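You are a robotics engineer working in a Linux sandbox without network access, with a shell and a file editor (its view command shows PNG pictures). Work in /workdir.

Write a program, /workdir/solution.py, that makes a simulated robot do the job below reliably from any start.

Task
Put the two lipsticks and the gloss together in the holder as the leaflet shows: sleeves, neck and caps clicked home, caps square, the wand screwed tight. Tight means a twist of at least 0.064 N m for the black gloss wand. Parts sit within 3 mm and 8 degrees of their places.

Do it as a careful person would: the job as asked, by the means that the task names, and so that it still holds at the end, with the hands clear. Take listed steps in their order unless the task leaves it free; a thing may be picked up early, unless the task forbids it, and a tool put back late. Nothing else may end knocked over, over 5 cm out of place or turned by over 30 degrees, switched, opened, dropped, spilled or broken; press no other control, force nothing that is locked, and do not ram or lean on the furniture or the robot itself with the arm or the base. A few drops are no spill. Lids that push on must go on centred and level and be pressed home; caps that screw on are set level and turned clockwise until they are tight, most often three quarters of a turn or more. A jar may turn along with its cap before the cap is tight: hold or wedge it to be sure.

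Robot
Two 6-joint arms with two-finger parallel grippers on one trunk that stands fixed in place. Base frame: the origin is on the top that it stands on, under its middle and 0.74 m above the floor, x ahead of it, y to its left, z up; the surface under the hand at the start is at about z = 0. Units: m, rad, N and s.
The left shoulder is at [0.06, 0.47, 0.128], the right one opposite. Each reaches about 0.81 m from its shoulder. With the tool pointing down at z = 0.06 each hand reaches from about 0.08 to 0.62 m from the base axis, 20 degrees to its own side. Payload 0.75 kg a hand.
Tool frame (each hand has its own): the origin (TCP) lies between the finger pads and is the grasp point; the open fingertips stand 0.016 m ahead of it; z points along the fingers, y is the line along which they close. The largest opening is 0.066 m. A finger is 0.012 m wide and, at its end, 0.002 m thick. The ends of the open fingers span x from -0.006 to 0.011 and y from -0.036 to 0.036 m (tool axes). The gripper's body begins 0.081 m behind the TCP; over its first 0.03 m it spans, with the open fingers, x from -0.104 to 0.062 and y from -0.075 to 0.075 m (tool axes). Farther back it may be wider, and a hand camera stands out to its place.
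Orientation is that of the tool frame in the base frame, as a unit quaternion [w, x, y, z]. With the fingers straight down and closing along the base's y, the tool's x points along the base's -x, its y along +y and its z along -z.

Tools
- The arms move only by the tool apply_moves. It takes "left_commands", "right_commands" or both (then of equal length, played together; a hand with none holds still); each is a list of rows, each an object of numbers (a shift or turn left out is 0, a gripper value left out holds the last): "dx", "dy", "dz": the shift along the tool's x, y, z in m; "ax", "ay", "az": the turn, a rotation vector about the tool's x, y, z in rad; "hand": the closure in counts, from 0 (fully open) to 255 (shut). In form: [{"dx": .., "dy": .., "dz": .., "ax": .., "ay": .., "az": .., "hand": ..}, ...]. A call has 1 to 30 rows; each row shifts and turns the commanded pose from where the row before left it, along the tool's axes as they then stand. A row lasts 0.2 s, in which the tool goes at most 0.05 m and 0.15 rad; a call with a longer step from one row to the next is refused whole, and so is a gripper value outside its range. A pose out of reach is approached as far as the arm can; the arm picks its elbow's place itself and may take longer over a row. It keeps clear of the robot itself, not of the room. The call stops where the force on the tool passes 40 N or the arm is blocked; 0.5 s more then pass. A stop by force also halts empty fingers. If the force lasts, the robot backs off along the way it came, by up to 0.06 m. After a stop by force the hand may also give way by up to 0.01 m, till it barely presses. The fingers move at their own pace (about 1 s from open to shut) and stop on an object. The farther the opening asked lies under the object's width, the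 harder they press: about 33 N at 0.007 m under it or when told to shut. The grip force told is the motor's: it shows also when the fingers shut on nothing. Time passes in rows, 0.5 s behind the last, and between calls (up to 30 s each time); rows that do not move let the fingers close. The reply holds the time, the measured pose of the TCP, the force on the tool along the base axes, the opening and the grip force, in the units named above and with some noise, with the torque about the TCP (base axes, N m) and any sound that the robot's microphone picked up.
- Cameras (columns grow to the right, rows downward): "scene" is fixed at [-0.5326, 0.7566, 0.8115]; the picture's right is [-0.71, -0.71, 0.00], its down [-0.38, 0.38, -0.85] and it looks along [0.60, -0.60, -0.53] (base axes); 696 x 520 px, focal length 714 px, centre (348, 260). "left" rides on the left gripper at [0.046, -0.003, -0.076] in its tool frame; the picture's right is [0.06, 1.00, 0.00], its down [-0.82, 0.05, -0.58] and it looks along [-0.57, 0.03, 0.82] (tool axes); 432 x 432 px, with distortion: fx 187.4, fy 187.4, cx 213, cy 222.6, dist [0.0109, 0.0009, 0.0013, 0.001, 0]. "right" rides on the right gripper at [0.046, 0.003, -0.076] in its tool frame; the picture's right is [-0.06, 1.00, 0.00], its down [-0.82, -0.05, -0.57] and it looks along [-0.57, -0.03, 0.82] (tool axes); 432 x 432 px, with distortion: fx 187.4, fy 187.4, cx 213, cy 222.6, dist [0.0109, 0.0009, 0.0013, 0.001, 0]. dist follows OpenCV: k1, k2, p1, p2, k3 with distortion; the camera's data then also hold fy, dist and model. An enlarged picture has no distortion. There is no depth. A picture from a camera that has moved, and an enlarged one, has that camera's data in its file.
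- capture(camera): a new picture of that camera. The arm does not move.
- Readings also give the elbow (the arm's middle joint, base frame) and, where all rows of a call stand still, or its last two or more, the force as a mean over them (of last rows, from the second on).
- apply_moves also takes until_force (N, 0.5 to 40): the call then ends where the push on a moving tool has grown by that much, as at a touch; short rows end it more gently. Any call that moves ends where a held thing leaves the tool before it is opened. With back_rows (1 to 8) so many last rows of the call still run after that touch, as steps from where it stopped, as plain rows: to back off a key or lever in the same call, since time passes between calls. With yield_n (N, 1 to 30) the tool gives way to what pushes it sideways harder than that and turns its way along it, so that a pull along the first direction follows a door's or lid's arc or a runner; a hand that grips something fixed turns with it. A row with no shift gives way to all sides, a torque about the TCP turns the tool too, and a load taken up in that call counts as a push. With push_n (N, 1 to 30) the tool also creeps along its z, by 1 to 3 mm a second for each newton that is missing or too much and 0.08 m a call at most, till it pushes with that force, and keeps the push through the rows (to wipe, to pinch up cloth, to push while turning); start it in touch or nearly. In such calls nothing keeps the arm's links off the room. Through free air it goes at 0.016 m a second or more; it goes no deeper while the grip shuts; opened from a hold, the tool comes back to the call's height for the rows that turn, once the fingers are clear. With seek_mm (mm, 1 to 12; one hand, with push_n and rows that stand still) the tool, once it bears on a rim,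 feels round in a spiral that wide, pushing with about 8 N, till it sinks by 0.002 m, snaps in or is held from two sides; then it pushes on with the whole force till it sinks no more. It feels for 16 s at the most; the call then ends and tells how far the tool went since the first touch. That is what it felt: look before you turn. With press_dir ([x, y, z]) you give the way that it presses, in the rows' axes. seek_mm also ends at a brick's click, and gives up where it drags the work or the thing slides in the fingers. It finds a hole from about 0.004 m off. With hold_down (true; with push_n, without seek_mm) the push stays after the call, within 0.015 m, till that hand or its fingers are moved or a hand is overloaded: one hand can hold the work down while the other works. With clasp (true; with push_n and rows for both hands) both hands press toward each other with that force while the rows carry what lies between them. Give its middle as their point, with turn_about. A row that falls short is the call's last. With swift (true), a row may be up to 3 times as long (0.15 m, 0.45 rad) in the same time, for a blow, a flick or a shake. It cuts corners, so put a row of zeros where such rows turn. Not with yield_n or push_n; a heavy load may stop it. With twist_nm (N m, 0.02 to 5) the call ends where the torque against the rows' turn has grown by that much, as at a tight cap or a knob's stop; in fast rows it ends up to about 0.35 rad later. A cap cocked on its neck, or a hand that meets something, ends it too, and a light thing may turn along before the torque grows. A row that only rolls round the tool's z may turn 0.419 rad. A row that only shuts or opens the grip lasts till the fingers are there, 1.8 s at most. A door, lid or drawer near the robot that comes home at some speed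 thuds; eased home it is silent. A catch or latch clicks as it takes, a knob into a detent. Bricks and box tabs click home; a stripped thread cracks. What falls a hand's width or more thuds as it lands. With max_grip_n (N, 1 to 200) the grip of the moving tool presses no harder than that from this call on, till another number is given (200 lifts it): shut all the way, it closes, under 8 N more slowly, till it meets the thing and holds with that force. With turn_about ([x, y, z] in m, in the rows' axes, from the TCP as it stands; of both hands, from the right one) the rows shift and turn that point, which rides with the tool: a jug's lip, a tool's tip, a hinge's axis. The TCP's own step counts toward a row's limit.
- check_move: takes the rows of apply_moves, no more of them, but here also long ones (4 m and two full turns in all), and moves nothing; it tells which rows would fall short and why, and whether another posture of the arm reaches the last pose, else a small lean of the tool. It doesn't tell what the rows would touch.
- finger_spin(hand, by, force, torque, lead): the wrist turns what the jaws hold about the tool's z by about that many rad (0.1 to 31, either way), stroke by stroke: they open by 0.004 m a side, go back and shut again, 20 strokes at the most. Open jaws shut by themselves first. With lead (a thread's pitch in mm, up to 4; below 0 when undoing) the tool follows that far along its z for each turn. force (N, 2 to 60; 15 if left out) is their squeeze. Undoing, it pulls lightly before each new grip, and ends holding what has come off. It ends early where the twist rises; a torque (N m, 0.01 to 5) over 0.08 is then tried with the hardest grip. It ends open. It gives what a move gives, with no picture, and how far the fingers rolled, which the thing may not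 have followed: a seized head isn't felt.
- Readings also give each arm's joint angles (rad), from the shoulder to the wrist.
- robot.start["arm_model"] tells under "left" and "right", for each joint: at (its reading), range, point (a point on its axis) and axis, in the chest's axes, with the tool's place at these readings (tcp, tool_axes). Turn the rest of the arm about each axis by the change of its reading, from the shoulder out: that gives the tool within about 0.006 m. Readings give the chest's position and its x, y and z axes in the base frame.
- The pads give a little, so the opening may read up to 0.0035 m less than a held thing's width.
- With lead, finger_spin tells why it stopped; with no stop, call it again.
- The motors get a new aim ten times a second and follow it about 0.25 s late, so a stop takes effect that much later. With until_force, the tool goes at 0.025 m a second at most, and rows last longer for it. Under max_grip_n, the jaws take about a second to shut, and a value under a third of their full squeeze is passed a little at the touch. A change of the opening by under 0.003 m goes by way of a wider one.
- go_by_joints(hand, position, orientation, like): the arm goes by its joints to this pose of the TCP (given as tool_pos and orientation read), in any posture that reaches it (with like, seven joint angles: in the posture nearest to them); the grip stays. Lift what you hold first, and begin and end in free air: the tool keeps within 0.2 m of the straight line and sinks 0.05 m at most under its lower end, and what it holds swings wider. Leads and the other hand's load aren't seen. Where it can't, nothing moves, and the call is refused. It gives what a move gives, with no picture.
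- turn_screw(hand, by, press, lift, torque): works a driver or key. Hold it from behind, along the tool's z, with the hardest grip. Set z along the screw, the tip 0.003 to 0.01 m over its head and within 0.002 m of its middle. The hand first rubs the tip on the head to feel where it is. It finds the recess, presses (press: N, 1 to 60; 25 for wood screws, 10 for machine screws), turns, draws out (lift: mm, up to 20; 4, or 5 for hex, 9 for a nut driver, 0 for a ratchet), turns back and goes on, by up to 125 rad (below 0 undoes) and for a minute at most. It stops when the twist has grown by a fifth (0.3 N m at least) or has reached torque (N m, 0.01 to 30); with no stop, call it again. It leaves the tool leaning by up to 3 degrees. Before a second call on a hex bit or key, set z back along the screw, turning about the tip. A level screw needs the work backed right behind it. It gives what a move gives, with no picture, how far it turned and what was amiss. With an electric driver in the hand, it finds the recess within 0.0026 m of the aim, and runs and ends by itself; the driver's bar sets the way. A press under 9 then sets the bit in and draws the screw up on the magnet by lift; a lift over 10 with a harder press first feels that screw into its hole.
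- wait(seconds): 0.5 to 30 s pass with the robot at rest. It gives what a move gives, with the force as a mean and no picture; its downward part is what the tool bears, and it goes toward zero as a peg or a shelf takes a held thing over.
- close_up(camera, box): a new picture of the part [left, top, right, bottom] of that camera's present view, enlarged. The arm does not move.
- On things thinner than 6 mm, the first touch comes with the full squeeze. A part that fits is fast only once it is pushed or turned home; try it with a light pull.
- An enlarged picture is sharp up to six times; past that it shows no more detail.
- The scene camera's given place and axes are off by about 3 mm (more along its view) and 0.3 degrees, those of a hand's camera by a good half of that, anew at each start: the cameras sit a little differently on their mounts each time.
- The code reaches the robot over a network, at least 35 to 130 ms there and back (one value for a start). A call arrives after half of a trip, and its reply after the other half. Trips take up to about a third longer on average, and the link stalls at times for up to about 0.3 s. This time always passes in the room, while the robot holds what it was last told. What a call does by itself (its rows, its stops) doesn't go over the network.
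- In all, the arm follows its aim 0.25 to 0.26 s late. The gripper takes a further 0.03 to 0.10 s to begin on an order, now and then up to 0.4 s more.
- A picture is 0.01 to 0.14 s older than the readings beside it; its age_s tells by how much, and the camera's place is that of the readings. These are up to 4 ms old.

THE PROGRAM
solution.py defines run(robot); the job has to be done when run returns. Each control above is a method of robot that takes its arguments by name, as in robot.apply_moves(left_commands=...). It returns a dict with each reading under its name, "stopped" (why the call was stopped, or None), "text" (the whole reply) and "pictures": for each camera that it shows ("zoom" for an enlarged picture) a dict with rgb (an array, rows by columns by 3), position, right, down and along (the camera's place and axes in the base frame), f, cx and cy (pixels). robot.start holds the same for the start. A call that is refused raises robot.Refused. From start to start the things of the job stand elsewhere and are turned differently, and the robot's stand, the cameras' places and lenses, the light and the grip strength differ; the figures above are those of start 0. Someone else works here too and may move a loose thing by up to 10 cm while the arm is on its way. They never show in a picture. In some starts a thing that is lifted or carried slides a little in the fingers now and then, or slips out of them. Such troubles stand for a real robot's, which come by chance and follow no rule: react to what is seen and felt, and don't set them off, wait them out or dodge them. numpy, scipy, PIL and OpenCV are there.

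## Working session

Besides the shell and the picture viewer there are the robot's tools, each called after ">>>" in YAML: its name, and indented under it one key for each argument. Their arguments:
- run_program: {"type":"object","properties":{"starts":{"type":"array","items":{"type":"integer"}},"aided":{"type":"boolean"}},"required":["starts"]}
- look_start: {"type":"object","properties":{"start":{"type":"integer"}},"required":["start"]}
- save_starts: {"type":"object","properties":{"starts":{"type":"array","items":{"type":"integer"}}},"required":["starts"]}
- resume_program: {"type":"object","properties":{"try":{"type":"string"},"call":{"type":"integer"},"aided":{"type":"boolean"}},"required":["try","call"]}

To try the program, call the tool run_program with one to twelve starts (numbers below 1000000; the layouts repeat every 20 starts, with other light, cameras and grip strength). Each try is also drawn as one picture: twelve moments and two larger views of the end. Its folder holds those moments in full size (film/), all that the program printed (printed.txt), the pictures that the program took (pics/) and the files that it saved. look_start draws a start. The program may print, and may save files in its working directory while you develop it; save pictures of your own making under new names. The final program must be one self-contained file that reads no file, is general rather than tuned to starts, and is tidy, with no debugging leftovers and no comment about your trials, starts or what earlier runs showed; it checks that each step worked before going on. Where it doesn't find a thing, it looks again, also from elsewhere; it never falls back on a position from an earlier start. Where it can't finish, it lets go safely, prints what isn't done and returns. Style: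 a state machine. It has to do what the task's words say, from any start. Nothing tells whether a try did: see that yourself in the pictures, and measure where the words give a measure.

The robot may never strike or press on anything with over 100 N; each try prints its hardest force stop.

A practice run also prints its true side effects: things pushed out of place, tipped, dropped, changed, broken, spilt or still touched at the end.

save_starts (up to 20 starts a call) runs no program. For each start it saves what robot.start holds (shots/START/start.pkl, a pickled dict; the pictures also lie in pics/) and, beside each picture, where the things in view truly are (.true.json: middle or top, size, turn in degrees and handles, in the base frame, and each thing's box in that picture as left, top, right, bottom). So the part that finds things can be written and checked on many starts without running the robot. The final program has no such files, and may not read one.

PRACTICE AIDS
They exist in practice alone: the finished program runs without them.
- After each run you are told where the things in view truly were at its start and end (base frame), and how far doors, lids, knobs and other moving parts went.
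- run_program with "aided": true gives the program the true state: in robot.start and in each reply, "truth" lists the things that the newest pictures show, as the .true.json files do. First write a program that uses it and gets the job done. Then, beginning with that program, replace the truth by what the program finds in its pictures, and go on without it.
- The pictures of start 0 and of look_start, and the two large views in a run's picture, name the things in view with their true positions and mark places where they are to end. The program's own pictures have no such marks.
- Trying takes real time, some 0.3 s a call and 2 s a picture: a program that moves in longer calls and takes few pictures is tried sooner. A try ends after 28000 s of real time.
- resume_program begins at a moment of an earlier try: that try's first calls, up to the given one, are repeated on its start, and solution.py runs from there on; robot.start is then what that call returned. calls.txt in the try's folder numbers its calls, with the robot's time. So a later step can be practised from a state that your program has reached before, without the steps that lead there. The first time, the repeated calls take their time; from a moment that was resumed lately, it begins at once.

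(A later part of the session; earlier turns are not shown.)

```bash
cd /workdir && cat src/g_finding.py src/h_planning.py
```

```text
# ---------------------------------------------------------------------------- finding parts

LEVELS = np.arange(5, 75, 6) * MM
LEAST_LIKENESS = {"plain": 0.1, "black": 0.2, "gold": 0.2, "petal": 0.25, "garnet": 0.25, "coral": 0.25}
SURE_MARGIN = 12
SPREAD = np.r_[[1.5 * MM] * 3, 3 * DEG, 3 * DEG, 6 * DEG]


def likeness(solid, colour, poses, views):
    """How well each pose explains the views' edges and colours, in mm of edge, and the length of edge seen."""
    total, length = np.zeros(len(poses)), np.zeros(len(poses))
    for view in views:
        seen = inverse(view.pose) @ poses
        points, tangents, weights, outer = solid.outline(-np.einsum("nij,ni->nj", seen[:, :3, :3], seen[:, :3, 3]))
        points, tangents = carry_each(seen, points), tangents @ seen[:, :3, :3].transpose(0, 2, 1)
        pixels, core = view.pixels(points), view.pixels(carry_each(seen, solid.core))
        x, y = np.moveaxis(unit(tangents[..., :2] - points[..., :2] / points[..., 2:] * tangents[..., 2:]), 2, 0)
        grain = sample(view.grain, pixels)
        edge = grain[..., 0] * (y * y - x * x) - 2 * grain[..., 1] * x * y
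        across = np.stack([-y, x], 2)
        across *= np.sign((across * (pixels - core.mean(1, keepdims=True))).sum(2, keepdims=True))
        across *= 1.5 + 0.8 * MM * view.focal / np.maximum(points[..., 2:], 0.03)
        tint = view.colours[colour]
        border = sample(tint, pixels - across) - sample(tint, pixels + across)
        filling = sample(tint, core).mean(1, keepdims=True)
        weights = weights * view.shows(pixels) / MM
        total += (weights * (edge - 0.3 + outer * (0.4 * border + 0.5 * filling - 0.15))).sum(1)
        length += weights.sum(1)
    return total, length


def moved(solid, poses, steps):
    """The poses shifted, and turned about the solid's middle, along the base axes."""
    turns = Rotation.from_rotvec(steps[:, 3:]).as_matrix() @ poses[:, :3, :3]
    return pose(carry_each(poses, solid.middle[None])[:, 0] + steps[:, :3] - turns @ solid.middle, turns)


def climb(solid, colour, poses, views, spread, settle=None):
    """A random search for the likeliest pose near some poses: its likeness per mm of edge, and the pose."""
    random = np.random.default_rng(0)
    for scale in (1, 1, 0.7, 0.5, 0.3, 0.2):
        best = poses[np.argsort(-likeness(solid, colour, poses, views)[0])[:8]]
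        steps = random.normal(size=(120, 6)) * scale * spread
        steps[:len(best)] = 0
        poses = moved(solid, np.resize(best, (120, 4, 4)), steps)
        poses = settle(solid, poses) if settle else poses
    total, length = likeness(solid, colour, poses, views)
    k = total.argmax()
    return total[k] / (length[k] + 60), poses[k]


def fit(solid, T, views, doubts, start=None):
    """The pose near T whose edges lie on those in the views; the fit begins at start."""
    start = T if start is None else start
    step = np.r_[carry(start, solid.middle) - carry(T, solid.middle), turn_vector(start[:3, :3] @ T[:3, :3].T)]

    def place(x):
        return moved(solid, T[None], x[None])[0]

    step, _, _ = adjust(lambda poses, reach: [Match(view, solid, P, reach) for view, P in zip(views, poses)],
                        lambda x: [inverse(view.pose) @ place(x) for view in views],
                        step, about_zero(*doubts), (5, 4, 3), noise=1.5)
    return place(step)


def facing(views, point, count=8):
    """The views that show a point largest."""
    showing = [view for view in views if view.shows(view.project(point), -20)]
    return sorted(showing, key=lambda view: np.linalg.norm(view.pose[:3, 3] - point) / view.focal)[:count]


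def at_rest(solid, T):
    """The pose turned onto the nearest way of resting on a level face, and the angle that this takes."""
    up = T[2, :3]
    tilt = solid.rests[np.abs(solid.rests - np.arccos(np.clip(up[2], -1, 1))).argmin()]
    side = np.arctan2(up[1], up[0])
    side -= wrapped(side, np.pi / 2) * solid.square
    level = T[:3, :3] @ about_z(side) @ about_y(tilt) @ UP
    angle = angle_between(level, UP)
    return moved(solid, T[None], np.r_[0, 0, 0, angle * unit(np.cross(level, UP))][None])[0], angle


def reversals(solid, T):
    """The pose, and the others in which the solid fills about the same space."""
    turns = [np.eye(3), about_y(np.pi)]
    if solid.square and solid.length < 1.2 * solid.width:
        turns += [about_z(k * np.pi / 2) @ about_y(np.pi / 2) for k in range(4)]
    if solid.slant:
        turns = [R @ about_z(k * np.pi / 4) for R in turns for k in range(8)]
    return np.array([T @ pose(solid.middle - R @ solid.middle, R) for R in turns])


def levelled(scene, solid, T):
    """A loose solid's pose, set level if it nearly is, and the doubts about it."""
    level, angle = at_rest(solid, T)
    if angle > 8 * DEG:
        return T, np.r_[[2 * MM] * 3, [4 * DEG] * 3]
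    return scene.rested(solid, level[None])[0], np.r_[2 * MM, 2 * MM, 0.3 * MM, 0.5 * DEG, 0.5 * DEG, 6 * DEG]


def place_part(scene, part, T, views):
    """Sets a loose part's pose from a rough one and the views of it, telling its ends apart where they allow."""
    solid = part.solid
    T, doubts = levelled(scene, solid, T)
    options = reversals(solid, T)
    scores = np.where(options[:, 2, 2] < -0.9, -SURE_MARGIN, 0.0)
    for k, option in enumerate(scene.rested(solid, options)):
        options[k] = fit(solid, option, views, doubts)
        for view in views:
            own = fit(solid, options[k], [view], np.r_[[0.7 * MM] * 3, [DEG] * 3])
            scores[k] += likeness(solid, part.colour, own[None], [view])[0][0]
    best = scores.argmax()
    rivals = np.where(options[:, :3, 2] @ options[best, :3, 2] < 0.7, scores, -np.inf)
    part.pose, part.views = options[best], views
    part.margin = scores[best] - rivals.max()
    part.rival = options[rivals.argmax()] if part.margin < SURE_MARGIN else None


def in_socket(part, socket, views):
    """The likeness and the pose of a part that stands in a socket or on its mouth."""
    solid, spins = part.solid.above(part.sunk - MM), HEADINGS[::2] if part.solid.slant else [0]
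    poses = np.array([socket @ pose(z * UP, about_z(spin)) for z in np.arange(-4 * MM, part.depth + MM, MM) for spin in spins])
    score, T = climb(solid, part.colour, poses, views, SPREAD * (0.2, 0.2, 0.4, 0.1, 0.1, 0.5))
    upright = pose((*socket[:2, 3], T[2, 3]), about_z(np.arctan2(T[1, 0], T[0, 0])))
    return score, fit(solid, upright, views, np.r_[0.4 * MM, 0.4 * MM, 4 * MM, 0.4 * DEG, 0.4 * DEG, 5 * DEG], T)


def refind(scene, part, views):
    """Corrects a part's pose by fresh views; false if they do not show it about there."""
    if part.socket is None:
        score, T = climb(part.solid, part.colour, part.pose[None], views, SPREAD, scene.rested)
        level, doubts = levelled(scene, part.solid, between(part.pose, T, 0.5))
        T = fit(part.solid, level, views, doubts, T)
    else:
        score, T = in_socket(part, part.socket, views)
    shift = np.linalg.norm((carry(T, part.solid.middle) - part.middle)[:2])
    part.pose, part.score = T, score
    return score > LEAST_LIKENESS[part.colour] and shift < 5 * MM


def seen_hold(part, hold, tool, views):
    """The part's pose in the tool frame, as the hand's own view and one from the side show it."""
    views = [view.from_frame(tool) for view in views]
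    doubts = np.r_[1.5 * MM, 0.2 * MM, 1.0 * MM, 0.5 * DEG, 3 * DEG, 0.5 * DEG]
    _, kept = climb(part.solid, part.colour, hold[None], views, np.r_[MM, 0, 1.5 * MM, 0, DEG, 0])
    kept = fit(part.solid, hold, views, doubts, kept)
    tilts = np.outer(np.arange(-40, 41, 2) * DEG, (0, 1, 0))
    swung = np.array([pose(PAD, turn(tilt)) @ pose(-PAD) @ hold for tilt in tilts])
    _, slid = climb(part.solid, part.colour, swung, views, np.r_[2 * MM, 0, 3 * MM, 0, 2 * DEG, 0])
    slid = fit(part.solid, slid, views, doubts * (2, 1, 4, 1, 2, 1))
    scores, lengths = likeness(part.solid, part.colour, np.array([kept, slid]), views)
    part.holds = kept, slid, scores, lengths
    return slid if scores[1] > scores[0] + 0.15 * lengths[0] else kept


def peaks(values, places, spacing, least, count):
    """The places of the highest local maxima."""
    top = (values == ndimage.maximum_filter(values, spacing)) & (values > least)
    return places[top][np.argsort(-values[top])[:count]]


class Search:
    """Looks for lost parts in a set of views, within a box on the table."""

    def __init__(self, scene, views, low, high):
        self.scene, self.views = scene, views
        self.grid = np.stack(np.meshgrid(np.arange(low[0], high[0], CELL), np.arange(low[1], high[1], CELL), LEVELS,
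                                         indexing="ij"), -1)
        self.pixels = [view.project(self.grid).astype(np.float32) for view in views]
        self.shown = [view.shows(pixels) for view, pixels in zip(views, self.pixels)]
        self.free = (self.grid[..., 2] > scene.floor(self.grid) + 2 * MM) & (scene.leaflet_clearance(self.grid) > 0)
        for part in scene.others():
            self.free &= part.solid.clearance(carry(inverse(part.pose), self.grid)) > 3 * MM
        self.volumes = {}

    def volume(self, colour):
        """For each cell, the share of the views that show that colour there."""
        if colour not in self.volumes:
            votes, voters = 0, 0.5
            for view, pixels, shown in zip(self.views, self.pixels, self.shown):
                fixed = self.scene.lookalikes(view, colour)
                view.colours[colour][fixed > 0] = 0
                votes += shown * sample(view.colours[colour], pixels)
                voters += shown * (1 - 0.75 * sample(fixed, pixels))
            self.volumes[colour] = self.free * votes / voters
        return self.volumes[colour]

    def colour_spots(self, colour):
        """The places where a colour gathers, the likeliest first."""
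        columns = ndimage.gaussian_filter(self.volume(colour), (1, 1, 0.5)).max(2)
        return peaks(ndimage.white_tophat(columns, 13), self.grid[:, :, 0], 7, 0.12, 10)

    def ring_spots(self, solid):
        """The places where a ring shows at the height of a standing solid's top."""
        low, high = self.grid[0, 0, 0], self.grid[-1, -1, 0]
        tops = np.stack(np.meshgrid(np.arange(low[0], high[0], MM), np.arange(low[1], high[1], MM), [0.0]), -1)[:, :, 0]
        tops[..., 2] = np.minimum(self.scene.floor(tops), BOARD_TOP) + solid.length
        votes, voters = 0, 0.5
        for view in self.views:
            pixels = view.project(tops)
            shown = view.shows(pixels)[..., None]
            votes, voters = votes + shown * grain_of(sample(view.image, pixels), 0.7), voters + shown
        x, y = np.meshgrid(np.arange(-10, 11), np.arange(-10, 11))
        band = np.exp(-(np.hypot(x, y) - solid.sections[-1, 2] / 2 / MM + 0.5) ** 2)
        rings = sum(cv2.filter2D((votes / voters)[..., k], -1, wave(2 * np.arctan2(y, x)) * band / band.sum())
                    for k, wave in enumerate((np.cos, np.sin)))
        return peaks(rings, tops, 15, 0.15, 5)

    def poses_over(self, part, spot):
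        """Poses in which the part covers a spot and much of its colour, standing, leaning or lying."""
        solid, count = part.solid, 6000
        random = np.random.default_rng(0)
        tilts = random.choice([0, 0, 0, 28, 68, 90, 90, 90, 90, 110, 180], count) * DEG
        turns = about_z(random.uniform(0, 2 * np.pi, count)) @ about_y(tilts)
        pins = solid.core[random.integers(len(solid.core), size=count)]
        places = spot - (turns @ pins[..., None])[..., 0] + random.normal(size=(count, 3)) * 2 * MM
        poses = self.scene.rested(solid, pose(places, turns))
        cells = (carry_each(poses, solid.core) - self.grid[0, 0, 0]) / (CELL, CELL, LEVELS[1] - LEVELS[0])
        filling = ndimage.map_coordinates(self.volume(part.colour), np.moveaxis(cells, 2, 0), order=1).mean(1)
        return poses[np.argsort(-filling)[:400]]

    def candidates(self, part):
        """The poses that the part may have, each after its likeness."""
        starts = [self.poses_over(part, spot) for spot in self.colour_spots(part.colour)]
        if not part.solid.square:
            starts += [pose(top - part.solid.length * UP)[None] for top in self.ring_spots(part.solid)]
        return [climb(part.solid, part.colour, poses, facing(self.views, carry(poses[0], part.solid.middle)),
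                      SPREAD, self.scene.rested) for poses in starts]

    def oddness(self, part, T):
        """What to take off the likeness of a pose on a block or on clutter, which can mimic a part."""
        core = carry(T, part.solid.core)
        on_clutter = part.colour in COLOURLESS and self.scene.clutter_gap(core).mean() < 6 * MM
        return 0.2 * (self.scene.floor(core).mean() > 2 * BOARD_TOP) + 0.25 * on_clutter

    def map_clutter(self):
        """Notes the large things beside the board: the cloth and the robot's own feet."""
        large = ndimage.grey_opening(ndimage.median_filter(self.volume("plain")[:, :, 0], 3), 9) > 0.35
        large[0, 0] = True
        gaps = ndimage.distance_transform_edt(~large) - ndimage.distance_transform_edt(large)
        self.scene.clutter = self.grid[0, 0, 0, :2], gaps * CELL

    def locate(self, parts):
        """Gives each of the parts the likeliest pose that no other part takes up; the first may be in its seat."""
        found = [(score - self.oddness(part, T), T, part, None) for part in parts for score, T in self.candidates(part)]
        for part in parts[:1]:
            seat = self.scene.seat(part)
            found.append((*in_socket(part, seat, facing(self.views, carry(seat, part.solid.middle))), part, seat))
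        self.found = found
        for score, T, part, socket in sorted(found, key=lambda candidate: -candidate[0]):
            if part.pose is None and score > LEAST_LIKENESS[part.colour]:
                part.score = score
                if socket is not None:
                    part.put(T, socket)
                elif self.scene.vacant(part, T):
                    place_part(self.scene, part, T, facing(self.views, carry(T, part.solid.middle), 6))


# ---------------------------------------------------------------------------- planning

PAD = np.array([3.6, 0, 13]) * MM
GRIP_HEIGHTS = {CASE: (18, 15, 12), TUBE: (55, 45, 33, 20), SLEEVE: (41, 34, 24, 14), BULLET: (25.5, 22, 16, 10),
                CAP: (40, 36, 25, 14), NECK: (18.5, 10), WAND: (73, 71)}  # mm: from the top end, then from the side
END_TILTS = np.arange(-30, 31, 10) * DEG
SIDE_TILTS = np.outer((1, -1), (35, 45, 55, 65, 75, 90, 105, 115, 125, 135, 145)).ravel() * DEG
HEADINGS = np.arange(0, 360, 15) * DEG
FINGER_GAPS = {6 * MM: 0, 3 * MM: 0.5}  # room beside a part, and what speaks against it
DETOUR = 4  # the cost of putting a part down on the way
HOVER = 18 * MM
TRAVEL_LEVEL = 90 * MM
SCREW_GRIP = 86 * MM  # the height of the TCP on the wand
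BODY_SLABS = [  # two opposite corners of each, in mm
    ((-30, -75, -68), (33, 75, -68)), ((-30, -75, -95), (33, 75, -95)), ((33, -22, -68), (62, 22, -84)),
    ((-45, -24, -100), (-103, 24, -93)), ((-112, -24, -110), (-95, 24, -150)), ((62, -22, -111), (30, 22, -140)),
    ((-32, -32, -170), (32, 32, -170)), ((-32, -32, -220), (32, 32, -220))]


def outline_points(corners, step):
    """Points along a closed polygon, at most that far apart."""
    return np.vstack([np.linspace(a, b, int(np.linalg.norm(b - a) / step) + 1, endpoint=False)
                      for a, b in zip(corners, np.roll(corners, 1, 0))])


def hand_points(opening, step=9 * MM):
    """Points all over the hand, in the tool frame."""
    finger = np.vstack([outline_points(finger_section(back, opening), step * (1 + back / 60))
                        for back in (0, 5, 11, 19, 29, 42, 58, 74)])
    body = [outline_points(np.array([a, (a[0], b[1], a[2]), b, (b[0], a[1], b[2])]) * MM, 2 * step) for a, b in BODY_SLABS]
    return np.vstack([finger, finger * (1, -1, 1), *body])


HAND_HULL = hand_points(20 * MM, step=1)


def hand_bodies(arm):
    """The corners of an arm's two fingers and of its gripper's body."""
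    finger = np.vstack([finger_section(back, arm.opening) for back in (0, 52, 74)])
    return [carry(arm.tool, points) for points in (finger, finger * (1, -1, 1), HAND_HULL[HAND_HULL[:, 2] < -60 * MM])]


def hold_at(height, tilt, shift=0.0):
    """A part's pose in the tool frame when the pads have it at that height on its axis."""
    R = tool_axes(0, tilt)
    return inverse(pose((shift, 0, height) - R @ PAD, R))


def holds(solid):
    """The ways to hold a solid, each after what speaks against it."""
    end, *sides = np.array(GRIP_HEIGHTS[solid]) * MM
    found = [(0.0, hold_at(end, tilt)) for tilt in END_TILTS]
    bites = {5 * MM: 0.2, (-2 if solid.square else 2.5) * MM: 1.0}
    for (k, height), tilt, bite in itertools.product(enumerate(sides), SIDE_TILTS, bites):
        centred = 3 * MM * abs(np.sin(tilt)) + 5 * MM * abs(np.cos(tilt))
        found.append((0.2 * k + bites[bite], hold_at(height, tilt, np.sign(tilt) * (bite - centred))))
    return found


def held_width(solid, hold):
    height = carry(inverse(hold), PAD)[2]
    bottoms, tops, widths = solid.sections.T
    return widths[(bottoms < height + 2.5 * MM) & (tops > height - 2.5 * MM)].max(initial=widths.min())


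def unspun(hold):
    """The hold with the part turned about its axis till its y lies along the tool's."""
    return hold @ pose(R=about_z(np.arctan2(-hold[1, 0], hold[1, 1])))


def spun_like(solid, T, model):
    """The pose turned about the solid's axis toward the model, as far as the solid's symmetry allows."""
    M = T[:3, :3].T @ model[:3, :3]
    spin = np.arctan2(M[1, 0] - M[0, 1], M[0, 0] + M[1, 1])
    return T @ pose(R=about_z(spin - solid.square * wrapped(spin, np.pi / 2)))


def squared(solid, hold):
    """The hold once the pads have centred the part and laid it flat between them."""
    pinch = carry(inverse(hold), PAD)[2] * UP
    axis = unit(hold[:3, 2] * (1, 0, 1))
    flat = pose(R=np.stack([np.cross((0, 1, 0), axis), (0, 1, 0), axis], 1))
    R = spun_like(solid, flat, hold)[:3, :3]
    return pose(carry(hold, pinch) * (1, 0, 1) - R @ pinch, R)


def backed_off(tools, rise):
    """Poses that much higher, reached without moving along the line on which the fingers close."""
    way = UP - tools[..., 2:3, 1] * tools[..., :3, 1]
    return pose(tools[..., :3, 3] + np.asarray(rise)[..., None] * way / np.maximum(way[..., 2:], 0.3), tools[..., :3, :3])


def strain(arm, tools):
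    """What each pose asks of the arm; infinite beyond its joints' ranges, under the table and by the other arm."""
    q = arm.linkage.joints(tools)
    room = np.minimum(q - JOINT_LOW, JOINT_HIGH - q)
    cost = (np.clip(1 - room / 0.3, 0, None) ** 2).sum(1) + 0.4 * q[:, 3] ** 2 + 0.03 * q[:, 5] ** 2
    lowest = (tools[:, 2, :3] @ HAND_HULL.T).min(1) + tools[:, 2, 3]
    across = -arm.side * (tools[:, 1, 3:] - tools[:, 1, 2:3] * (0, HAND_LENGTH))
    return np.where((room.min(1) > 0.08) & (lowest > 0) & (across.max(1) < 0.2), cost, np.inf)


@dataclass
class Move:
    """A pose at which a hand closes, opens or looks."""
    cost: float = np.inf
    arm: Arm = None
    tool: np.ndarray = None
    opening: float = FULL_OPENING
    rise: float = 0.0  # how far above it the hand arrives

    @property
    def hover(self):
        return backed_off(self.tool, self.rise)


class Choice:
    """Poses that would serve one purpose, with what they cost before the things around them are counted."""

    def __init__(self, arm, tools, costs, opening, rises=0.0):
        self.arm, self.tools, self.opening = arm, tools, opening
        self.rises = np.broadcast_to(rises, len(tools))
        self.costs = costs + strain(arm, tools)
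        usable = np.isfinite(self.costs)
        self.costs[usable] += 0.5 * strain(arm, backed_off(tools[usable], self.rises[usable]))
        self.least = self.costs.min()

    def best(self, scene, limit=np.inf, skip=None):
        points = hand_points(self.opening)
        wanted = np.clip(4.8 * MM - 0.11 * points[:, 2], 0, 12 * MM)
        order, move = np.argsort(self.costs), Move()
        for batch in np.array_split(order, len(order) // 24 + 1):
            batch = batch[self.costs[batch] < min(limit, move.cost)]
            if not len(batch):
                break
            room = np.min([scene.clearance(carry_each(backed_off(self.tools[batch], rise), points), skip) / wanted
                           for rise in (0, HOVER)], (0, 2))
            costs = np.where(room > 0.15, self.costs[batch] + 4 * np.clip(1 - room, 0, None) ** 2, np.inf)
            if costs.min() < move.cost:
                k = batch[costs.argmin()]
                move = Move(costs.min(), self.arm, self.tools[k], self.opening, self.rises[k])
        return move


def cheapest(moves):
    return min(moves, key=lambda move: move.cost, default=Move())


class Planner:
    """Finds how one part gets nearer to its seat: straight in, or stood up or laid down on a free spot first."""

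    def __init__(self, scene, arms, part):
        self.scene, self.arms, self.part = scene, arms, part
        self.yaws = np.arange(0, 360, 90 if part.solid.square else 10) * DEG
        self.seats = scene.seat(part) @ pose(R=about_z(self.yaws))
        self.stops, self.stop_costs = self.stopovers()

    def free_spots(self):
        """The roomiest level place in each patch of the work area, and its room."""
        x, y = np.meshgrid(np.arange(-20, 12) * 0.01, np.arange(-36, 36) * 0.01, indexing="ij")
        places = carry(self.scene.calibration.board, np.stack([x, y, 0 * x], -1))
        places = places.reshape(4, 8, 8, 9, 3).transpose(0, 2, 1, 3, 4).reshape(32, 72, 3)
        places[..., 2] = self.scene.floor(places)
        reach = self.part.solid.length / 2 + 8 * MM
        level = np.ptp(self.scene.floor(places[:, :, None] + reach * compass(8)), axis=2) < MM
        room = level * self.scene.clearance(places + 12 * MM * UP, self.part, floor=False)
        best = np.arange(32), room.argmax(1)
        roomy = room[best] > reach + 10 * MM
        return places[best][roomy], room[best][roomy]

    def stopovers(self):
        """The poses in which the part can be left on the way, and what the rest of the way then costs."""
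        solid = self.part.solid
        spots, room = self.free_spots()
        drawbacks = 2 * (25 * MM / room) ** 2 + (np.linalg.norm(spots - self.seats[0, :3, 3], axis=1) / 0.3) ** 2
        end = hold_at(GRIP_HEIGHTS[solid][0] * MM, 0)
        stops, costs = [], []
        for tilt in (0, 90 * DEG, -90 * DEG)[solid is WAND:]:
            turns = np.tile(about_z(HEADINGS) @ about_y(tilt), (len(spots), 1, 1))
            poses = self.scene.rested(solid, pose(np.repeat(spots, len(HEADINGS), 0) - turns @ solid.middle, turns))
            if tilt:
                grips = [pose(R=about_z(yaw)) @ inverse(hold_at(GRIP_HEIGHTS[solid][1] * MM, lean * DEG))
                         for yaw in (0, np.pi) for lean in (55, -35)]
                onward = DETOUR + np.min([strain(arm, poses @ grip) for arm in self.arms for grip in grips], 0).clip(0, DETOUR)
            else:
                onward = np.min([Choice(arm, self.seats @ inverse(end), 0, 0, self.seat_rise).least
                                 + strain(arm, backed_off(poses @ pose(R=about_z(yaw)) @ inverse(end), 2 * HOVER))
                                 for arm in self.arms for yaw in np.arange(4) * np.pi / 2], 0).clip(0, 1.5 * DETOUR)
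            stops.append(poses)
            costs.append(DETOUR + onward + np.repeat(drawbacks, len(HEADINGS)))
        return np.vstack(stops), np.concatenate(costs)

    @property
    def seat_rise(self):
        return self.part.depth + HOVER * 2 / 3

    def placings(self, arm, hold):
        """The choice of seating a part that is held so, and that of putting it down."""
        opening = held_width(self.part.solid, hold) + 8 * MM
        grip = inverse(unspun(hold))
        lean = np.arccos(np.clip(-hold[2, 2], -1, 1))
        spare = carry(grip, finger_section(0, 0))[:, 2].min() - self.part.sunk
        cost = (lean / (20 * DEG)) ** 2 if spare > (MM if self.part.solid in CLICKING else -3.5 * MM) else np.inf
        return (Choice(arm, self.seats @ grip, cost, opening, self.seat_rise),
                Choice(arm, self.stops @ grip, self.stop_costs, opening, HOVER))

    def pickings(self, arm, hold, cost):
        """The choices of closing on the part where it lies so as to hold it so."""
        solid = self.part.solid
        top = self.part.hull[:, 2].max()
        for (gap, tightness), skew in itertools.product(FINGER_GAPS.items(), (0, 12, 24) if solid.square else (0,)):
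            yaws = np.r_[self.yaws + skew * DEG, self.yaws - skew * DEG] if skew else self.yaws
            tools = self.part.pose @ pose(R=about_z(yaws)) @ inverse(hold)
            opening = held_width(solid, hold) * (np.cos(skew * DEG) + np.sin(skew * DEG)) + 2 * gap
            tips = carry_each(tools, np.vstack([finger_section(0, opening) * (1, side, 1) for side in (1, -1)]))
            costs = cost + tightness + (skew / 12) ** 2 + 4 * tools[:, 2, 1] ** 2
            yield Choice(arm, tools, costs, opening, top + HOVER - tips[..., 2].min(1))

    def pick(self):
        """The grasp that begins the cheapest way on."""
        options = []
        for arm, (cost, hold) in itertools.product(self.arms, holds(self.part.solid)):
            pickings = [choice for choice in self.pickings(arm, hold, cost) if np.isfinite(choice.least)]
            if pickings:
                placings = self.placings(arm, hold)
                options.append((min(c.least for c in pickings), min(c.least for c in placings), pickings, placings))
        best, lowest = Move(), np.inf
        for pick_bound, place_bound, pickings, placings in sorted(options, key=lambda option: option[0] + option[1]):
            if pick_bound + place_bound >= lowest:
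                break
            move = cheapest(choice.best(self.scene, lowest - place_bound) for choice in pickings)
            if move.cost + place_bound < lowest:
                onward = cheapest(choice.best(self.scene, lowest - move.cost, self.part) for choice in placings)
                if move.cost + onward.cost < lowest:
                    best, lowest = move, move.cost + onward.cost
                    self.onward = onward
        return best

    def place(self, arm, hold, reluctance):
        """Where to take a part that is held so, and whether that is its seat."""
        seating, stop = (choice.best(self.scene, skip=self.part) for choice in self.placings(arm, hold))
        seating.cost += reluctance
        return cheapest((seating, stop)), seating.cost < stop.cost


def screwing_grasp(scene, arms, part):
    """A grasp from straight above, with the wrist's axis on the part's and room for the wrist to roll."""
    tools = pose(carry(part.pose, SCREW_GRIP * UP), tool_axes(HEADINGS))
    return cheapest(Choice(arm, tools, (arm.linkage.sense * arm.linkage.joints(tools)[:, 5] + 1.2) ** 2,
                           part.solid.width + 10 * MM, 2 * HOVER).best(scene) for arm in arms)


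def viewpoint(scene, arms, part, side):
    """A pose from which a hand's camera sees a part from near and from about that side."""
    heading, tilt, reach = (a.ravel() for a in np.meshgrid(HEADINGS, np.arange(-40, 61, 10) * DEG, (0.12, 0.15, 0.19)))
    turns = tool_axes(heading, tilt)
    sight = -turns[:, :, 2]
    rays = part.middle + sight[:, None] * np.arange(0.015, 0.12, 0.005)[:, None]
    costs = (np.arccos(np.clip(sight @ side, -1, 1)) / (25 * DEG)) ** 2 + reach / 0.04
    costs += 4 * (scene.clearance(rays, part).min(1) < 3 * MM)
    return cheapest(Choice(arm, pose(part.middle + reach[:, None] * sight - turns @ arm.mount[:3, 3], turns),
                           costs, arm.opening).best(scene) for arm in arms)


def stretch(scene, arm, start, end, points):
    """Joint readings from start to end, raised at the shoulder till the points pass clear; and the least room."""
    raising = np.array([0, -1.0, 0, 0, 0, 0])
    lifts = np.arange(0, 0.7, 0.035)
    straight = np.linspace(start, end, int(np.abs((end - start) * (3, 3, 2, 1, 1, 0.7)).max() / 0.15) + 2)
    tools = arm.linkage.tool(straight[:, None] + lifts[:, None] * raising + arm.offsets)
    swept = carry_each(tools.reshape(-1, 4, 4), points)
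    room = np.minimum(scene.clearance(swept) - 15 * MM, swept[..., 2] - TRAVEL_LEVEL).min(1).reshape(len(straight), -1)
    needed = ndimage.maximum_filter1d(np.minimum(room, 0).argmax(1), 3)
    needed = np.minimum(np.maximum.accumulate(needed), np.maximum.accumulate(needed[::-1])[::-1])
    return straight + lifts[needed, None] * raising, room[np.arange(len(straight)), needed].min()


def route(scene, arm, goal, load=()):
    """Joint readings that take the hand and its load up, across and down to a pose."""
    points = np.vstack([hand_points(arm.opening, 30 * MM), np.reshape(load, (-1, 3))])
    end, ready = arm.joints(goal), arm.joints(pose((0.27, 0.4 * arm.linkage.shoulder[1], 0.16), tool_axes(0)))
    across, room = stretch(scene, arm, arm.q, end, points)
    if room < -8 * MM:
        legs, rooms = zip(stretch(scene, arm, arm.q, ready, points), stretch(scene, arm, ready, end, points))
        across = np.vstack(legs) if min(rooms) > room else across
    return [*arm.eased([arm.q, across[0]]), *arm.eased(across), *arm.eased([across[-1], end])]
```

```bash
cd /workdir && cat src/a_geometry.py src/b_shapes.py src/b_solids.py
```

```text
"""Puts the two lipsticks and the gloss together in their holder.

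The hands' cameras calibrate both arms against the work board and find the parts by fitting
models of them to edges and colours. A state machine then takes the parts in the leaflet's order:
it looks, plans a grasp, picks, stands a part up or passes it on where needed, inserts it and
checks the result.
"""
import copy
import itertools
import re
from collections import Counter
from dataclasses import dataclass, field
from functools import cached_property

import cv2
import numpy as np
from scipy import ndimage
from scipy.spatial.transform import Rotation

MM = 1e-3
DEG = np.pi / 180
UP = np.array([0.0, 0.0, 1.0])


# ---------------------------------------------------------------------------- poses

def unit(v):
    return v / np.maximum(np.linalg.norm(v, axis=-1, keepdims=True), 1e-12)


def turn(vector):
    """The rotation matrix of a rotation vector."""
    return cv2.Rodrigues(np.asarray(vector, float))[0]


def turn_vector(R):
    return Rotation.from_matrix(R).as_rotvec()


def about_axis(angle, first, second):
    R = np.tile(np.eye(3), np.shape(angle) + (1, 1))
    R[..., first, first] = R[..., second, second] = np.cos(angle)
    R[..., second, first] = np.sin(angle)
    R[..., first, second] = -R[..., second, first]
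    return R


def about_z(angle):
    return about_axis(angle, 0, 1)


def about_y(angle):
    return about_axis(angle, 2, 0)


def pose(position=(0, 0, 0), R=np.eye(3)):
    """A pose, or a stack of them."""
    T = np.tile(np.eye(4), np.broadcast_shapes(np.shape(position)[:-1], R.shape[:-2]) + (1, 1))
    T[..., :3, 3], T[..., :3, :3] = position, R
    return T


def inverse(T):
    return np.linalg.inv(T)


def carry(T, points):
    return np.asarray(points) @ T[:3, :3].T + T[:3, 3]


def carry_each(poses, points):
    """The points under each of a stack of poses."""
    return points @ poses[:, :3, :3].transpose(0, 2, 1) + poses[:, None, :3, 3]


def nudged(T, step):
    """The pose shifted and turned along its own axes by six numbers."""
    return T @ pose(step[:3], turn(step[3:6]))


def shifted(T, shift):
    return pose(T[:3, 3] + shift, T[:3, :3])


def between(A, B, share):
    swing = turn_vector(A[:3, :3].T @ B[:3, :3])
    return pose(A[:3, 3] + share * (B[:3, 3] - A[:3, 3]), A[:3, :3] @ turn(share * swing))


def flat_pose(x, y, yaw):
    return pose((x, y, 0), about_z(yaw))


def distance(A, B):
    return np.linalg.norm(A[:3, 3] - B[:3, 3])


def angle_between(a, b):
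    return np.arccos(np.clip(a @ b, -1, 1))


def wrapped(angle, period=2 * np.pi):
    return (angle + period / 2) % period - period / 2


def tool_axes(heading, tilt=0.0):
    """Fingers down, the camera looking along the heading; a tilt swings the fingers that way."""
    return about_z(heading) @ about_y(np.pi - tilt)


# ---------------------------------------------------------------------------- arm geometry

UPPER_ARM, FOREARM, HAND_LENGTH, ELBOW_CRANK = 0.3059, 0.3, 0.1998, 0.196
JOINT_LOW = np.array([-2.0, -1.6, 0.5, -2.4, 0.3, -2.9])
JOINT_HIGH = np.array([2.6, 1.15, 2.9, 2.4, 2.12, 2.9])


class Linkage:
    """Waist, shoulder, elbow, forearm roll, wrist pitch and wrist roll of one arm."""

    def __init__(self, shoulder):
        self.shoulder = np.asarray(shoulder)
        self.sense = -np.sign(shoulder[1])

    def links(self, q):
        """The elbow, the wrist, the forearm's axes and the tool's axes, for joint angles or a stack of them."""
        q = np.moveaxis(q, -1, 0)
        waist = about_z(self.sense * q[0])
        forearm = waist @ about_y(q[1] + q[2])
        elbow = self.shoulder + UPPER_ARM * (waist @ about_y(q[1] + ELBOW_CRANK))[..., 2]
        tool = forearm @ about_z(self.sense * q[3]) @ about_y(q[4]) @ about_z(self.sense * q[5])
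        return elbow, elbow + FOREARM * forearm[..., 2], forearm, tool

    def tool(self, q):
        _, wrist, _, axes = self.links(q)
        return pose(wrist + HAND_LENGTH * axes[..., 2], axes)

    def joints(self, T):
        """The joint angles for a tool pose or a stack of them; out of reach, those of the stretched arm."""
        x, y, z = np.moveaxis(T[..., :3, 3] - HAND_LENGTH * T[..., :3, 2] - self.shoulder, -1, 0)
        span, azimuth, lean = np.sqrt(x * x + y * y + z * z), np.arctan2(y, x), np.arctan2(np.hypot(x, y), z)
        excess = UPPER_ARM ** 2 - FOREARM ** 2
        upper = lean - np.arccos(np.clip((span ** 2 + excess) / (2 * UPPER_ARM * span), -1, 1)) - ELBOW_CRANK
        fore = lean + np.arccos(np.clip((span ** 2 - excess) / (2 * FOREARM * span), -1, 1))
        M = about_y(-fore) @ about_z(-azimuth) @ T[..., :3, :3]
        return np.stack([self.sense * azimuth, upper, fore - upper,
                         self.sense * np.arctan2(M[..., 1, 2], M[..., 0, 2]), np.arccos(np.clip(M[..., 2, 2], -1, 1)),
                         self.sense * np.arctan2(M[..., 2, 1], -M[..., 2, 0])], -1)

    def torques(self, q, point, force):
        """The joint torques that a force at a point of the hand makes."""
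        elbow, wrist, forearm, tool = self.links(q)
        pitch_axis = (forearm @ about_z(self.sense * q[3]))[:, 1]
        axes = np.array([self.sense * UP, forearm[:, 1], forearm[:, 1],
                         self.sense * forearm[:, 2], pitch_axis, self.sense * tool[:, 2]])
        origins = np.array([self.shoulder, self.shoulder, elbow, wrist, wrist, wrist])
        return (np.cross(point - origins, force) * axes).sum(1)

    def weight(self, q):
        """The joint torques of the arm's own weight."""
        elbow, wrist, forearm, tool = self.links(q)
        outward = np.cross(forearm[:, 1], UP)
        load = self.torques(q, wrist + tool @ (-0.01, 0, 0.075), -8.8 * UP)
        load[1:3] += 1.0 * forearm[:, 2] @ outward
        load[1] += 11.6 * (elbow - self.shoulder) @ outward
        return load


# ---------------------------------------------------------------------------- shapes

GREEN_INSIDE, GREEN_OUTSIDE, PAPER_INSIDE = (-1, 1, 0), (1, -1, 0), (-0.6, 0, 1)
BRIGHT_INSIDE, DARK_INSIDE, RED_INSIDE = (0.3, 0.1, 0.2), (-0.2, -0.2, -0.2), (1, -0.5, -0.5)


def rectangle_edges(x, y, z, size_x, size_y, step, corner, contrast):
    """Rows of point, tangent and contrast round a level rectangle; lengths in mm."""
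    rows = []
    for nx, ny in ((1, 0), (0, 1), (-1, 0), (0, -1)):
        half = (size_y if nx else size_x) / 2 - corner
        for s in np.linspace(-half, half, max(2, int(2 * half / step) + 1)):
            point = (x + nx * size_x / 2 - ny * s, y + ny * size_y / 2 + nx * s, z)
            rows.append([*np.multiply(point, MM), -ny, nx, 0, *contrast])
    return rows


def circle_edges(x, y, z, radius, contrast):
    return [[(x + radius * np.cos(a)) * MM, (y + radius * np.sin(a)) * MM, z * MM,
             -np.sin(a), np.cos(a), 0, *contrast] for a in np.arange(12) * np.pi / 6]


class Drawing:
    """Fixed edges with a known change of colour across them; the first rows are the bold ones."""

    def __init__(self, bold, fine=()):
        self.rows = np.array([*bold, *fine], float)
        self.bold = len(bold)

    def edges(self, eye, coarse):
        rows = self.rows[:self.bold] if coarse else self.rows
        return rows[:, :3], rows[:, 3:6], rows[:, 6:]


def block(x, y, top, size_x, size_y):
    """A box that stands on the table, as its pose and half sizes; lengths in mm."""
    return pose(np.array([x, y, top / 2]) * MM), np.array([size_x, size_y, top]) * MM / 2


BOX_CORNERS = np.array(list(itertools.product((-1, 1), repeat=3)))
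BOARD_TOP, HOLDER_TOP = 8 * MM, 30 * MM
BOARD_SLAB = block(0, 0, 8, 240, 540)
BOARD_BLOCKS = [block(0, 182, 24, 34, 116), block(-75, -182, 24, 34, 116), block(5, -152, 24, 30, 30),
                block(80, -215, 70, 28, 28)]
BOARD = Drawing(
    rectangle_edges(0, 0, 7.2, 240, 539.8, 10, 15, GREEN_INSIDE)
    + rectangle_edges(0, 182, 24, 34.1, 116, 6, 4, BRIGHT_INSIDE)
    + rectangle_edges(-75, -182, 24, 34.1, 116, 6, 4, BRIGHT_INSIDE)
    + rectangle_edges(5, -152, 24, 30.1, 30.1, 6, 4, BRIGHT_INSIDE),
    [row for x, y, radius in ((0, 153, 8.45), (0, 211, 8.45), (-75, -153, 6.6), (-75, -211, 6.6), (5, -152, 6.6))
     for row in circle_edges(x, y, 24, radius, DARK_INSIDE)])

HOLDER_ON_BOARD = np.array([-10 * MM, 0, 0])
HOLDER_BLOCK = block(0, 0, 30, 70, 184)
HOLDER_LABELS = pose(np.array([-25, 0, 30]) * MM), np.array([7, 83, 0]) * MM
POCKET_PITCH = 58
HOLDER = Drawing(
    rectangle_edges(0, 0, 30, 70, 184.2, 4, 4, GREEN_OUTSIDE),
    [row for k, mouth in ((1, 24.1), (0, 24.1), (-1, 21.3))
     for row in rectangle_edges(0, k * POCKET_PITCH, 30, mouth, mouth, 5, 4, DARK_INSIDE)
     + rectangle_edges(-25, k * POCKET_PITCH, 30, 13.2, 47.4, 3, 2, RED_INSIDE)])

LEAFLET_WIDTH, LEAFLET_HEIGHT, LEAFLET_LEAN = 420 * MM, 265 * MM, 0.51
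LEAFLET_SLOPE = np.array([LEAFLET_LEAN, 0, 1])
LEAFLET = Drawing(
    [[2 * MM, y, 2 * MM, 0, -1, 0, *PAPER_INSIDE] for y in np.linspace(-0.2, 0.2, 41)]
    + [[*(z * LEAFLET_SLOPE + (0, side * LEAFLET_WIDTH / 2, 0)), *(-side * unit(LEAFLET_SLOPE)), *PAPER_INSIDE]
       for z in np.linspace(0.006, 0.06, 10) for side in (1, -1)])

FINGER_TIP = np.array([3.6, 0, 16]) * MM
FULL_OPENING = 66 * MM


def finger_section(back, opening):
    """The corners of the +y finger's section, that many mm behind its tip: outer, then inner."""
    near, far = 8.5 + 0.2 * back, -1.3 - 0.36 * back
    inner, outer = 0.1 * back, min(2.25 + 0.44 * back, 25)
    corners = np.array([[near, outer], [far, outer], [far, inner], [near, inner]])
    return np.c_[corners, np.full(4, 16 - back)] * MM + (0, opening / 2, 0)


def finger_drawing(opening):
    """The fingertips' outline as the hand's own camera sees it."""
    tip, root = finger_section(0, opening), finger_section(24, opening)
    rows = []
    for start, end, count in ((root[0], tip[0], 10), (tip[3], tip[2], 5), (tip[2], root[2], 10)):
        for share in np.linspace(0.15, 0.85, count):
            point, tangent = start + share * (end - start), unit(end - start)
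            rows.append([*point, *tangent, *DARK_INSIDE])
            rows.append([*point * (1, -1, 1), *tangent * (-1, 1, -1), *DARK_INSIDE])
    return Drawing(rows)


class Solid:
    """A part's shape: sections (bottom, top, width) along z from its foot, in mm, square or round.

    bores are the widths and heights of its openings, slant is the slope of a cut top,
    ridges are the heights of a thread's turns, and lying are the tilts at which it rests on its side.
    """

    def __init__(self, sections, square=False, bores=(), slant=0.0, ridges=(), lying=(90,)):
        self.sections = np.array(sections, float) * MM
        self.square, self.slant, self.rests = square, slant, np.array([0, 180, *lying]) * DEG
        self.length, self.width = self.sections[:, 1].max(), self.sections[:, 2].max()
        rows = [[*(self.sections[-1, 2] / 2 * out + z * MM * UP), *np.cross(UP, out), *out, *out, 3 * MM, 0.5]
                for z in ridges for out in compass(12)]
        self.texture, flanks = len(rows), []
        for bottom, top, width in self.sections:
            rows += (self.box_rows if square else self.rim_rows)(bottom, top, width / 2)
            heights, step = spaced(bottom, top - slant * width / 2, 5 * MM)
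            flanks += [(z, width / 2, side, step) for z in heights for side in (1, -1) if not square]
        for width, z in np.reshape(bores, (-1, 2)) * MM:
            radius, facing = width / 2, UP if z > 0 else -UP
            rows += [[*(radius * out + z * UP), *np.cross(UP, out), *facing, *facing, radius * np.pi / 6, 2.2]
                     for out in compass(12)]
        self.rows, self.flanks = np.array(rows), np.array(flanks).reshape(-1, 4)
        self.skin, self.hull = self.surface(4 * MM), self.surface(12 * MM)
        self.core = np.array([0.3 * width * out + z * UP for bottom, top, width in self.sections if width > 8 * MM
                              for z in spaced(bottom, top - slant * width / 2, 12 * MM)[0] for out in compass(4)])
        self.middle = (self.core[0, 2] + self.core[-1, 2]) / 2 * UP

    @staticmethod
    def box_rows(bottom, top, half):
        """Rows of point, tangent, both faces' normals, length and weight as an inner edge."""
        rows = []
        for out in compass(4):
            along = np.cross(UP, out)
            places, step = spaced(-half + MM, half - MM, 5 * MM)
            rows += [[*((half - EDGE_ROUNDING) * out + s * along + (z - EDGE_ROUNDING * facing) * UP), *along, *out,
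                      *(facing * UP), step, 0.4] for s in places for z, facing in ((bottom, -1), (top, 1))]
            heights, step = spaced(bottom + MM, top - MM, 6 * MM)
            rows += [[*((half - EDGE_ROUNDING) * (out + along) + z * UP), *UP, *out, *along, step, 0.3] for z in heights]
        return rows

    def rim_rows(self, bottom, top, radius):
        rows = []
        for out in compass(12):
            along = np.cross(UP, out)
            rows.append([*(radius * out + bottom * UP), *along, *out, *-UP, radius * np.pi / 6, 0.5])
            rows.append([*(radius * out + (top + self.slant * radius * (out[0] - 1)) * UP),
                         *unit(along + self.slant * along[0] * UP), *out, *unit(UP - (self.slant, 0, 0)),
                         radius * np.pi / 6, 0.5])
        return rows

    def above(self, height):
        """The same solid, showing only above that height on its axis."""
        upper = copy.copy(self)
        upper.rows, upper.core = self.rows[self.rows[:, 2] > height], self.core[self.core[:, 2] > height]
        upper.flanks = self.flanks[self.flanks[:, 0] > height]
        return upper

    def outline(self, eyes):
        """For eyes in the part's frame: the edges' points, tangents and seen lengths, and which are outline."""
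        count = len(eyes)
        sight = unit(eyes[:, None] - self.rows[:, :3])
        first, second = (sight * self.rows[:, 6:9]).sum(2), (sight * self.rows[:, 9:12]).sum(2)
        inner = np.minimum(first, second) > 0
        weights = np.clip(8 * np.maximum(first, second), 0, 1) * np.where(inner, self.rows[:, 13], 1)
        weights *= self.rows[:, 12] * np.sqrt(1.0001 - (sight * self.rows[:, 3:6]).sum(2) ** 2)
        points, tangents = (np.broadcast_to(self.rows[:, k:k + 3], sight.shape) for k in (0, 3))
        if not self.square:
            z, radius, side, step = self.flanks.T
            reach = np.maximum(np.hypot(eyes[:, :1], eyes[:, 1:2]), radius)
            bearing = np.arctan2(eyes[:, 1:2], eyes[:, :1]) + side * np.arccos(radius / reach)
            flank = np.stack([radius * np.cos(bearing), radius * np.sin(bearing), np.tile(z, (count, 1))], 2)
            points = np.concatenate([points, flank], 1)
            tangents = np.concatenate([tangents, np.broadcast_to(UP, flank.shape)], 1)
            weights = np.c_[weights, step * (reach - radius) / np.hypot(reach, eyes[:, 2:] - z)]
            inner = np.c_[inner, np.zeros(flank.shape[:2], bool)]
        if len(self.sections) > 1:
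            ray = eyes[:, None] - points
            for bottom, top, width in self.sections:
                for level in (bottom, top):
                    share = (level - points[..., 2:]) / (ray[..., 2:] + 1e-9)
                    across = np.linalg.norm((points + share * ray)[..., :2], axis=2)
                    weights *= (share[..., 0] < 1e-4) | (across > width / 2 - 0.4 * MM)
        return points, tangents, weights, ~inner

    def edges(self, eye, coarse):
        points, tangents, weights, outer = (a[0] for a in self.outline(eye[None]))
        seen = (weights > 0.7 * MM) & (outer | (not coarse))
        seen[:self.texture] = False
        return points[seen], tangents[seen], None

    def surface(self, step):
        """Points all over the surface, about that far apart."""
        points = []
        for bottom, top, width in self.sections:
            ring = compass(8 * int(np.pi * width / step / 8 + 1)) * width / 2
            if self.square:
                ring *= width / 2 / np.abs(ring).max(1, keepdims=True)
            tops = top + self.slant * (ring[:, :1] - width / 2)
            points += [ring + (bottom + share * (tops - bottom)) * UP
                       for share in np.linspace(0, 1, int((top - bottom) / step) + 2)]
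            points += [ring[::2] / 2 + z * UP for z in (bottom, top - self.slant * width / 2)]
        return np.vstack(points)

    def clearance(self, points):
        """How far points in the part's frame lie outside it."""
        side = np.abs(points[..., :2]).max(-1) if self.square else np.linalg.norm(points[..., :2], axis=-1)
        gaps = []
        for bottom, top, width in self.sections:
            a, b = side - width / 2, np.abs(points[..., 2] - (bottom + top) / 2) - (top - bottom) / 2
            gaps.append(np.hypot(np.maximum(a, 0), np.maximum(b, 0)) + np.minimum(np.maximum(a, b), 0))
        return np.min(gaps, 0)


def spaced(low, high, step):
    """The middles of equal pieces of a range, and their length."""
    count = max(2, round((high - low) / step))
    return low + (np.arange(count) + 0.5) * (high - low) / count, (high - low) / count


def compass(count):
    angles = np.arange(count) * 2 * np.pi / count
    return np.stack([np.cos(angles), np.sin(angles), np.zeros(count)], 1)


EDGE_ROUNDING = 0.2 * MM
CASE = Solid([(0, 24, 22)], square=True, bores=[(16.4, 24)])
TUBE = Solid([(0, 66, 19)], square=True, bores=[(12.9, 66)])
SLEEVE = Solid([(0, 48, 15.7)], bores=[(13.5, 48)])
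BULLET = Solid([(0, 36, 11.8)], slant=0.62)
CAP = Solid([(0, 51, 22)], square=True, bores=[(17.5, 0)])
NECK = Solid([(0, 8, 12), (8, 12, 18), (12, 22, 12.4)], bores=[(7, 0), (9.9, 22)], ridges=(15, 17.5, 20),
             lying=(70, 90, 105))
WAND = Solid([(0, 10, 5), (10, 54, 3.4), (54, 88, 19)], lying=(83, 90))
```

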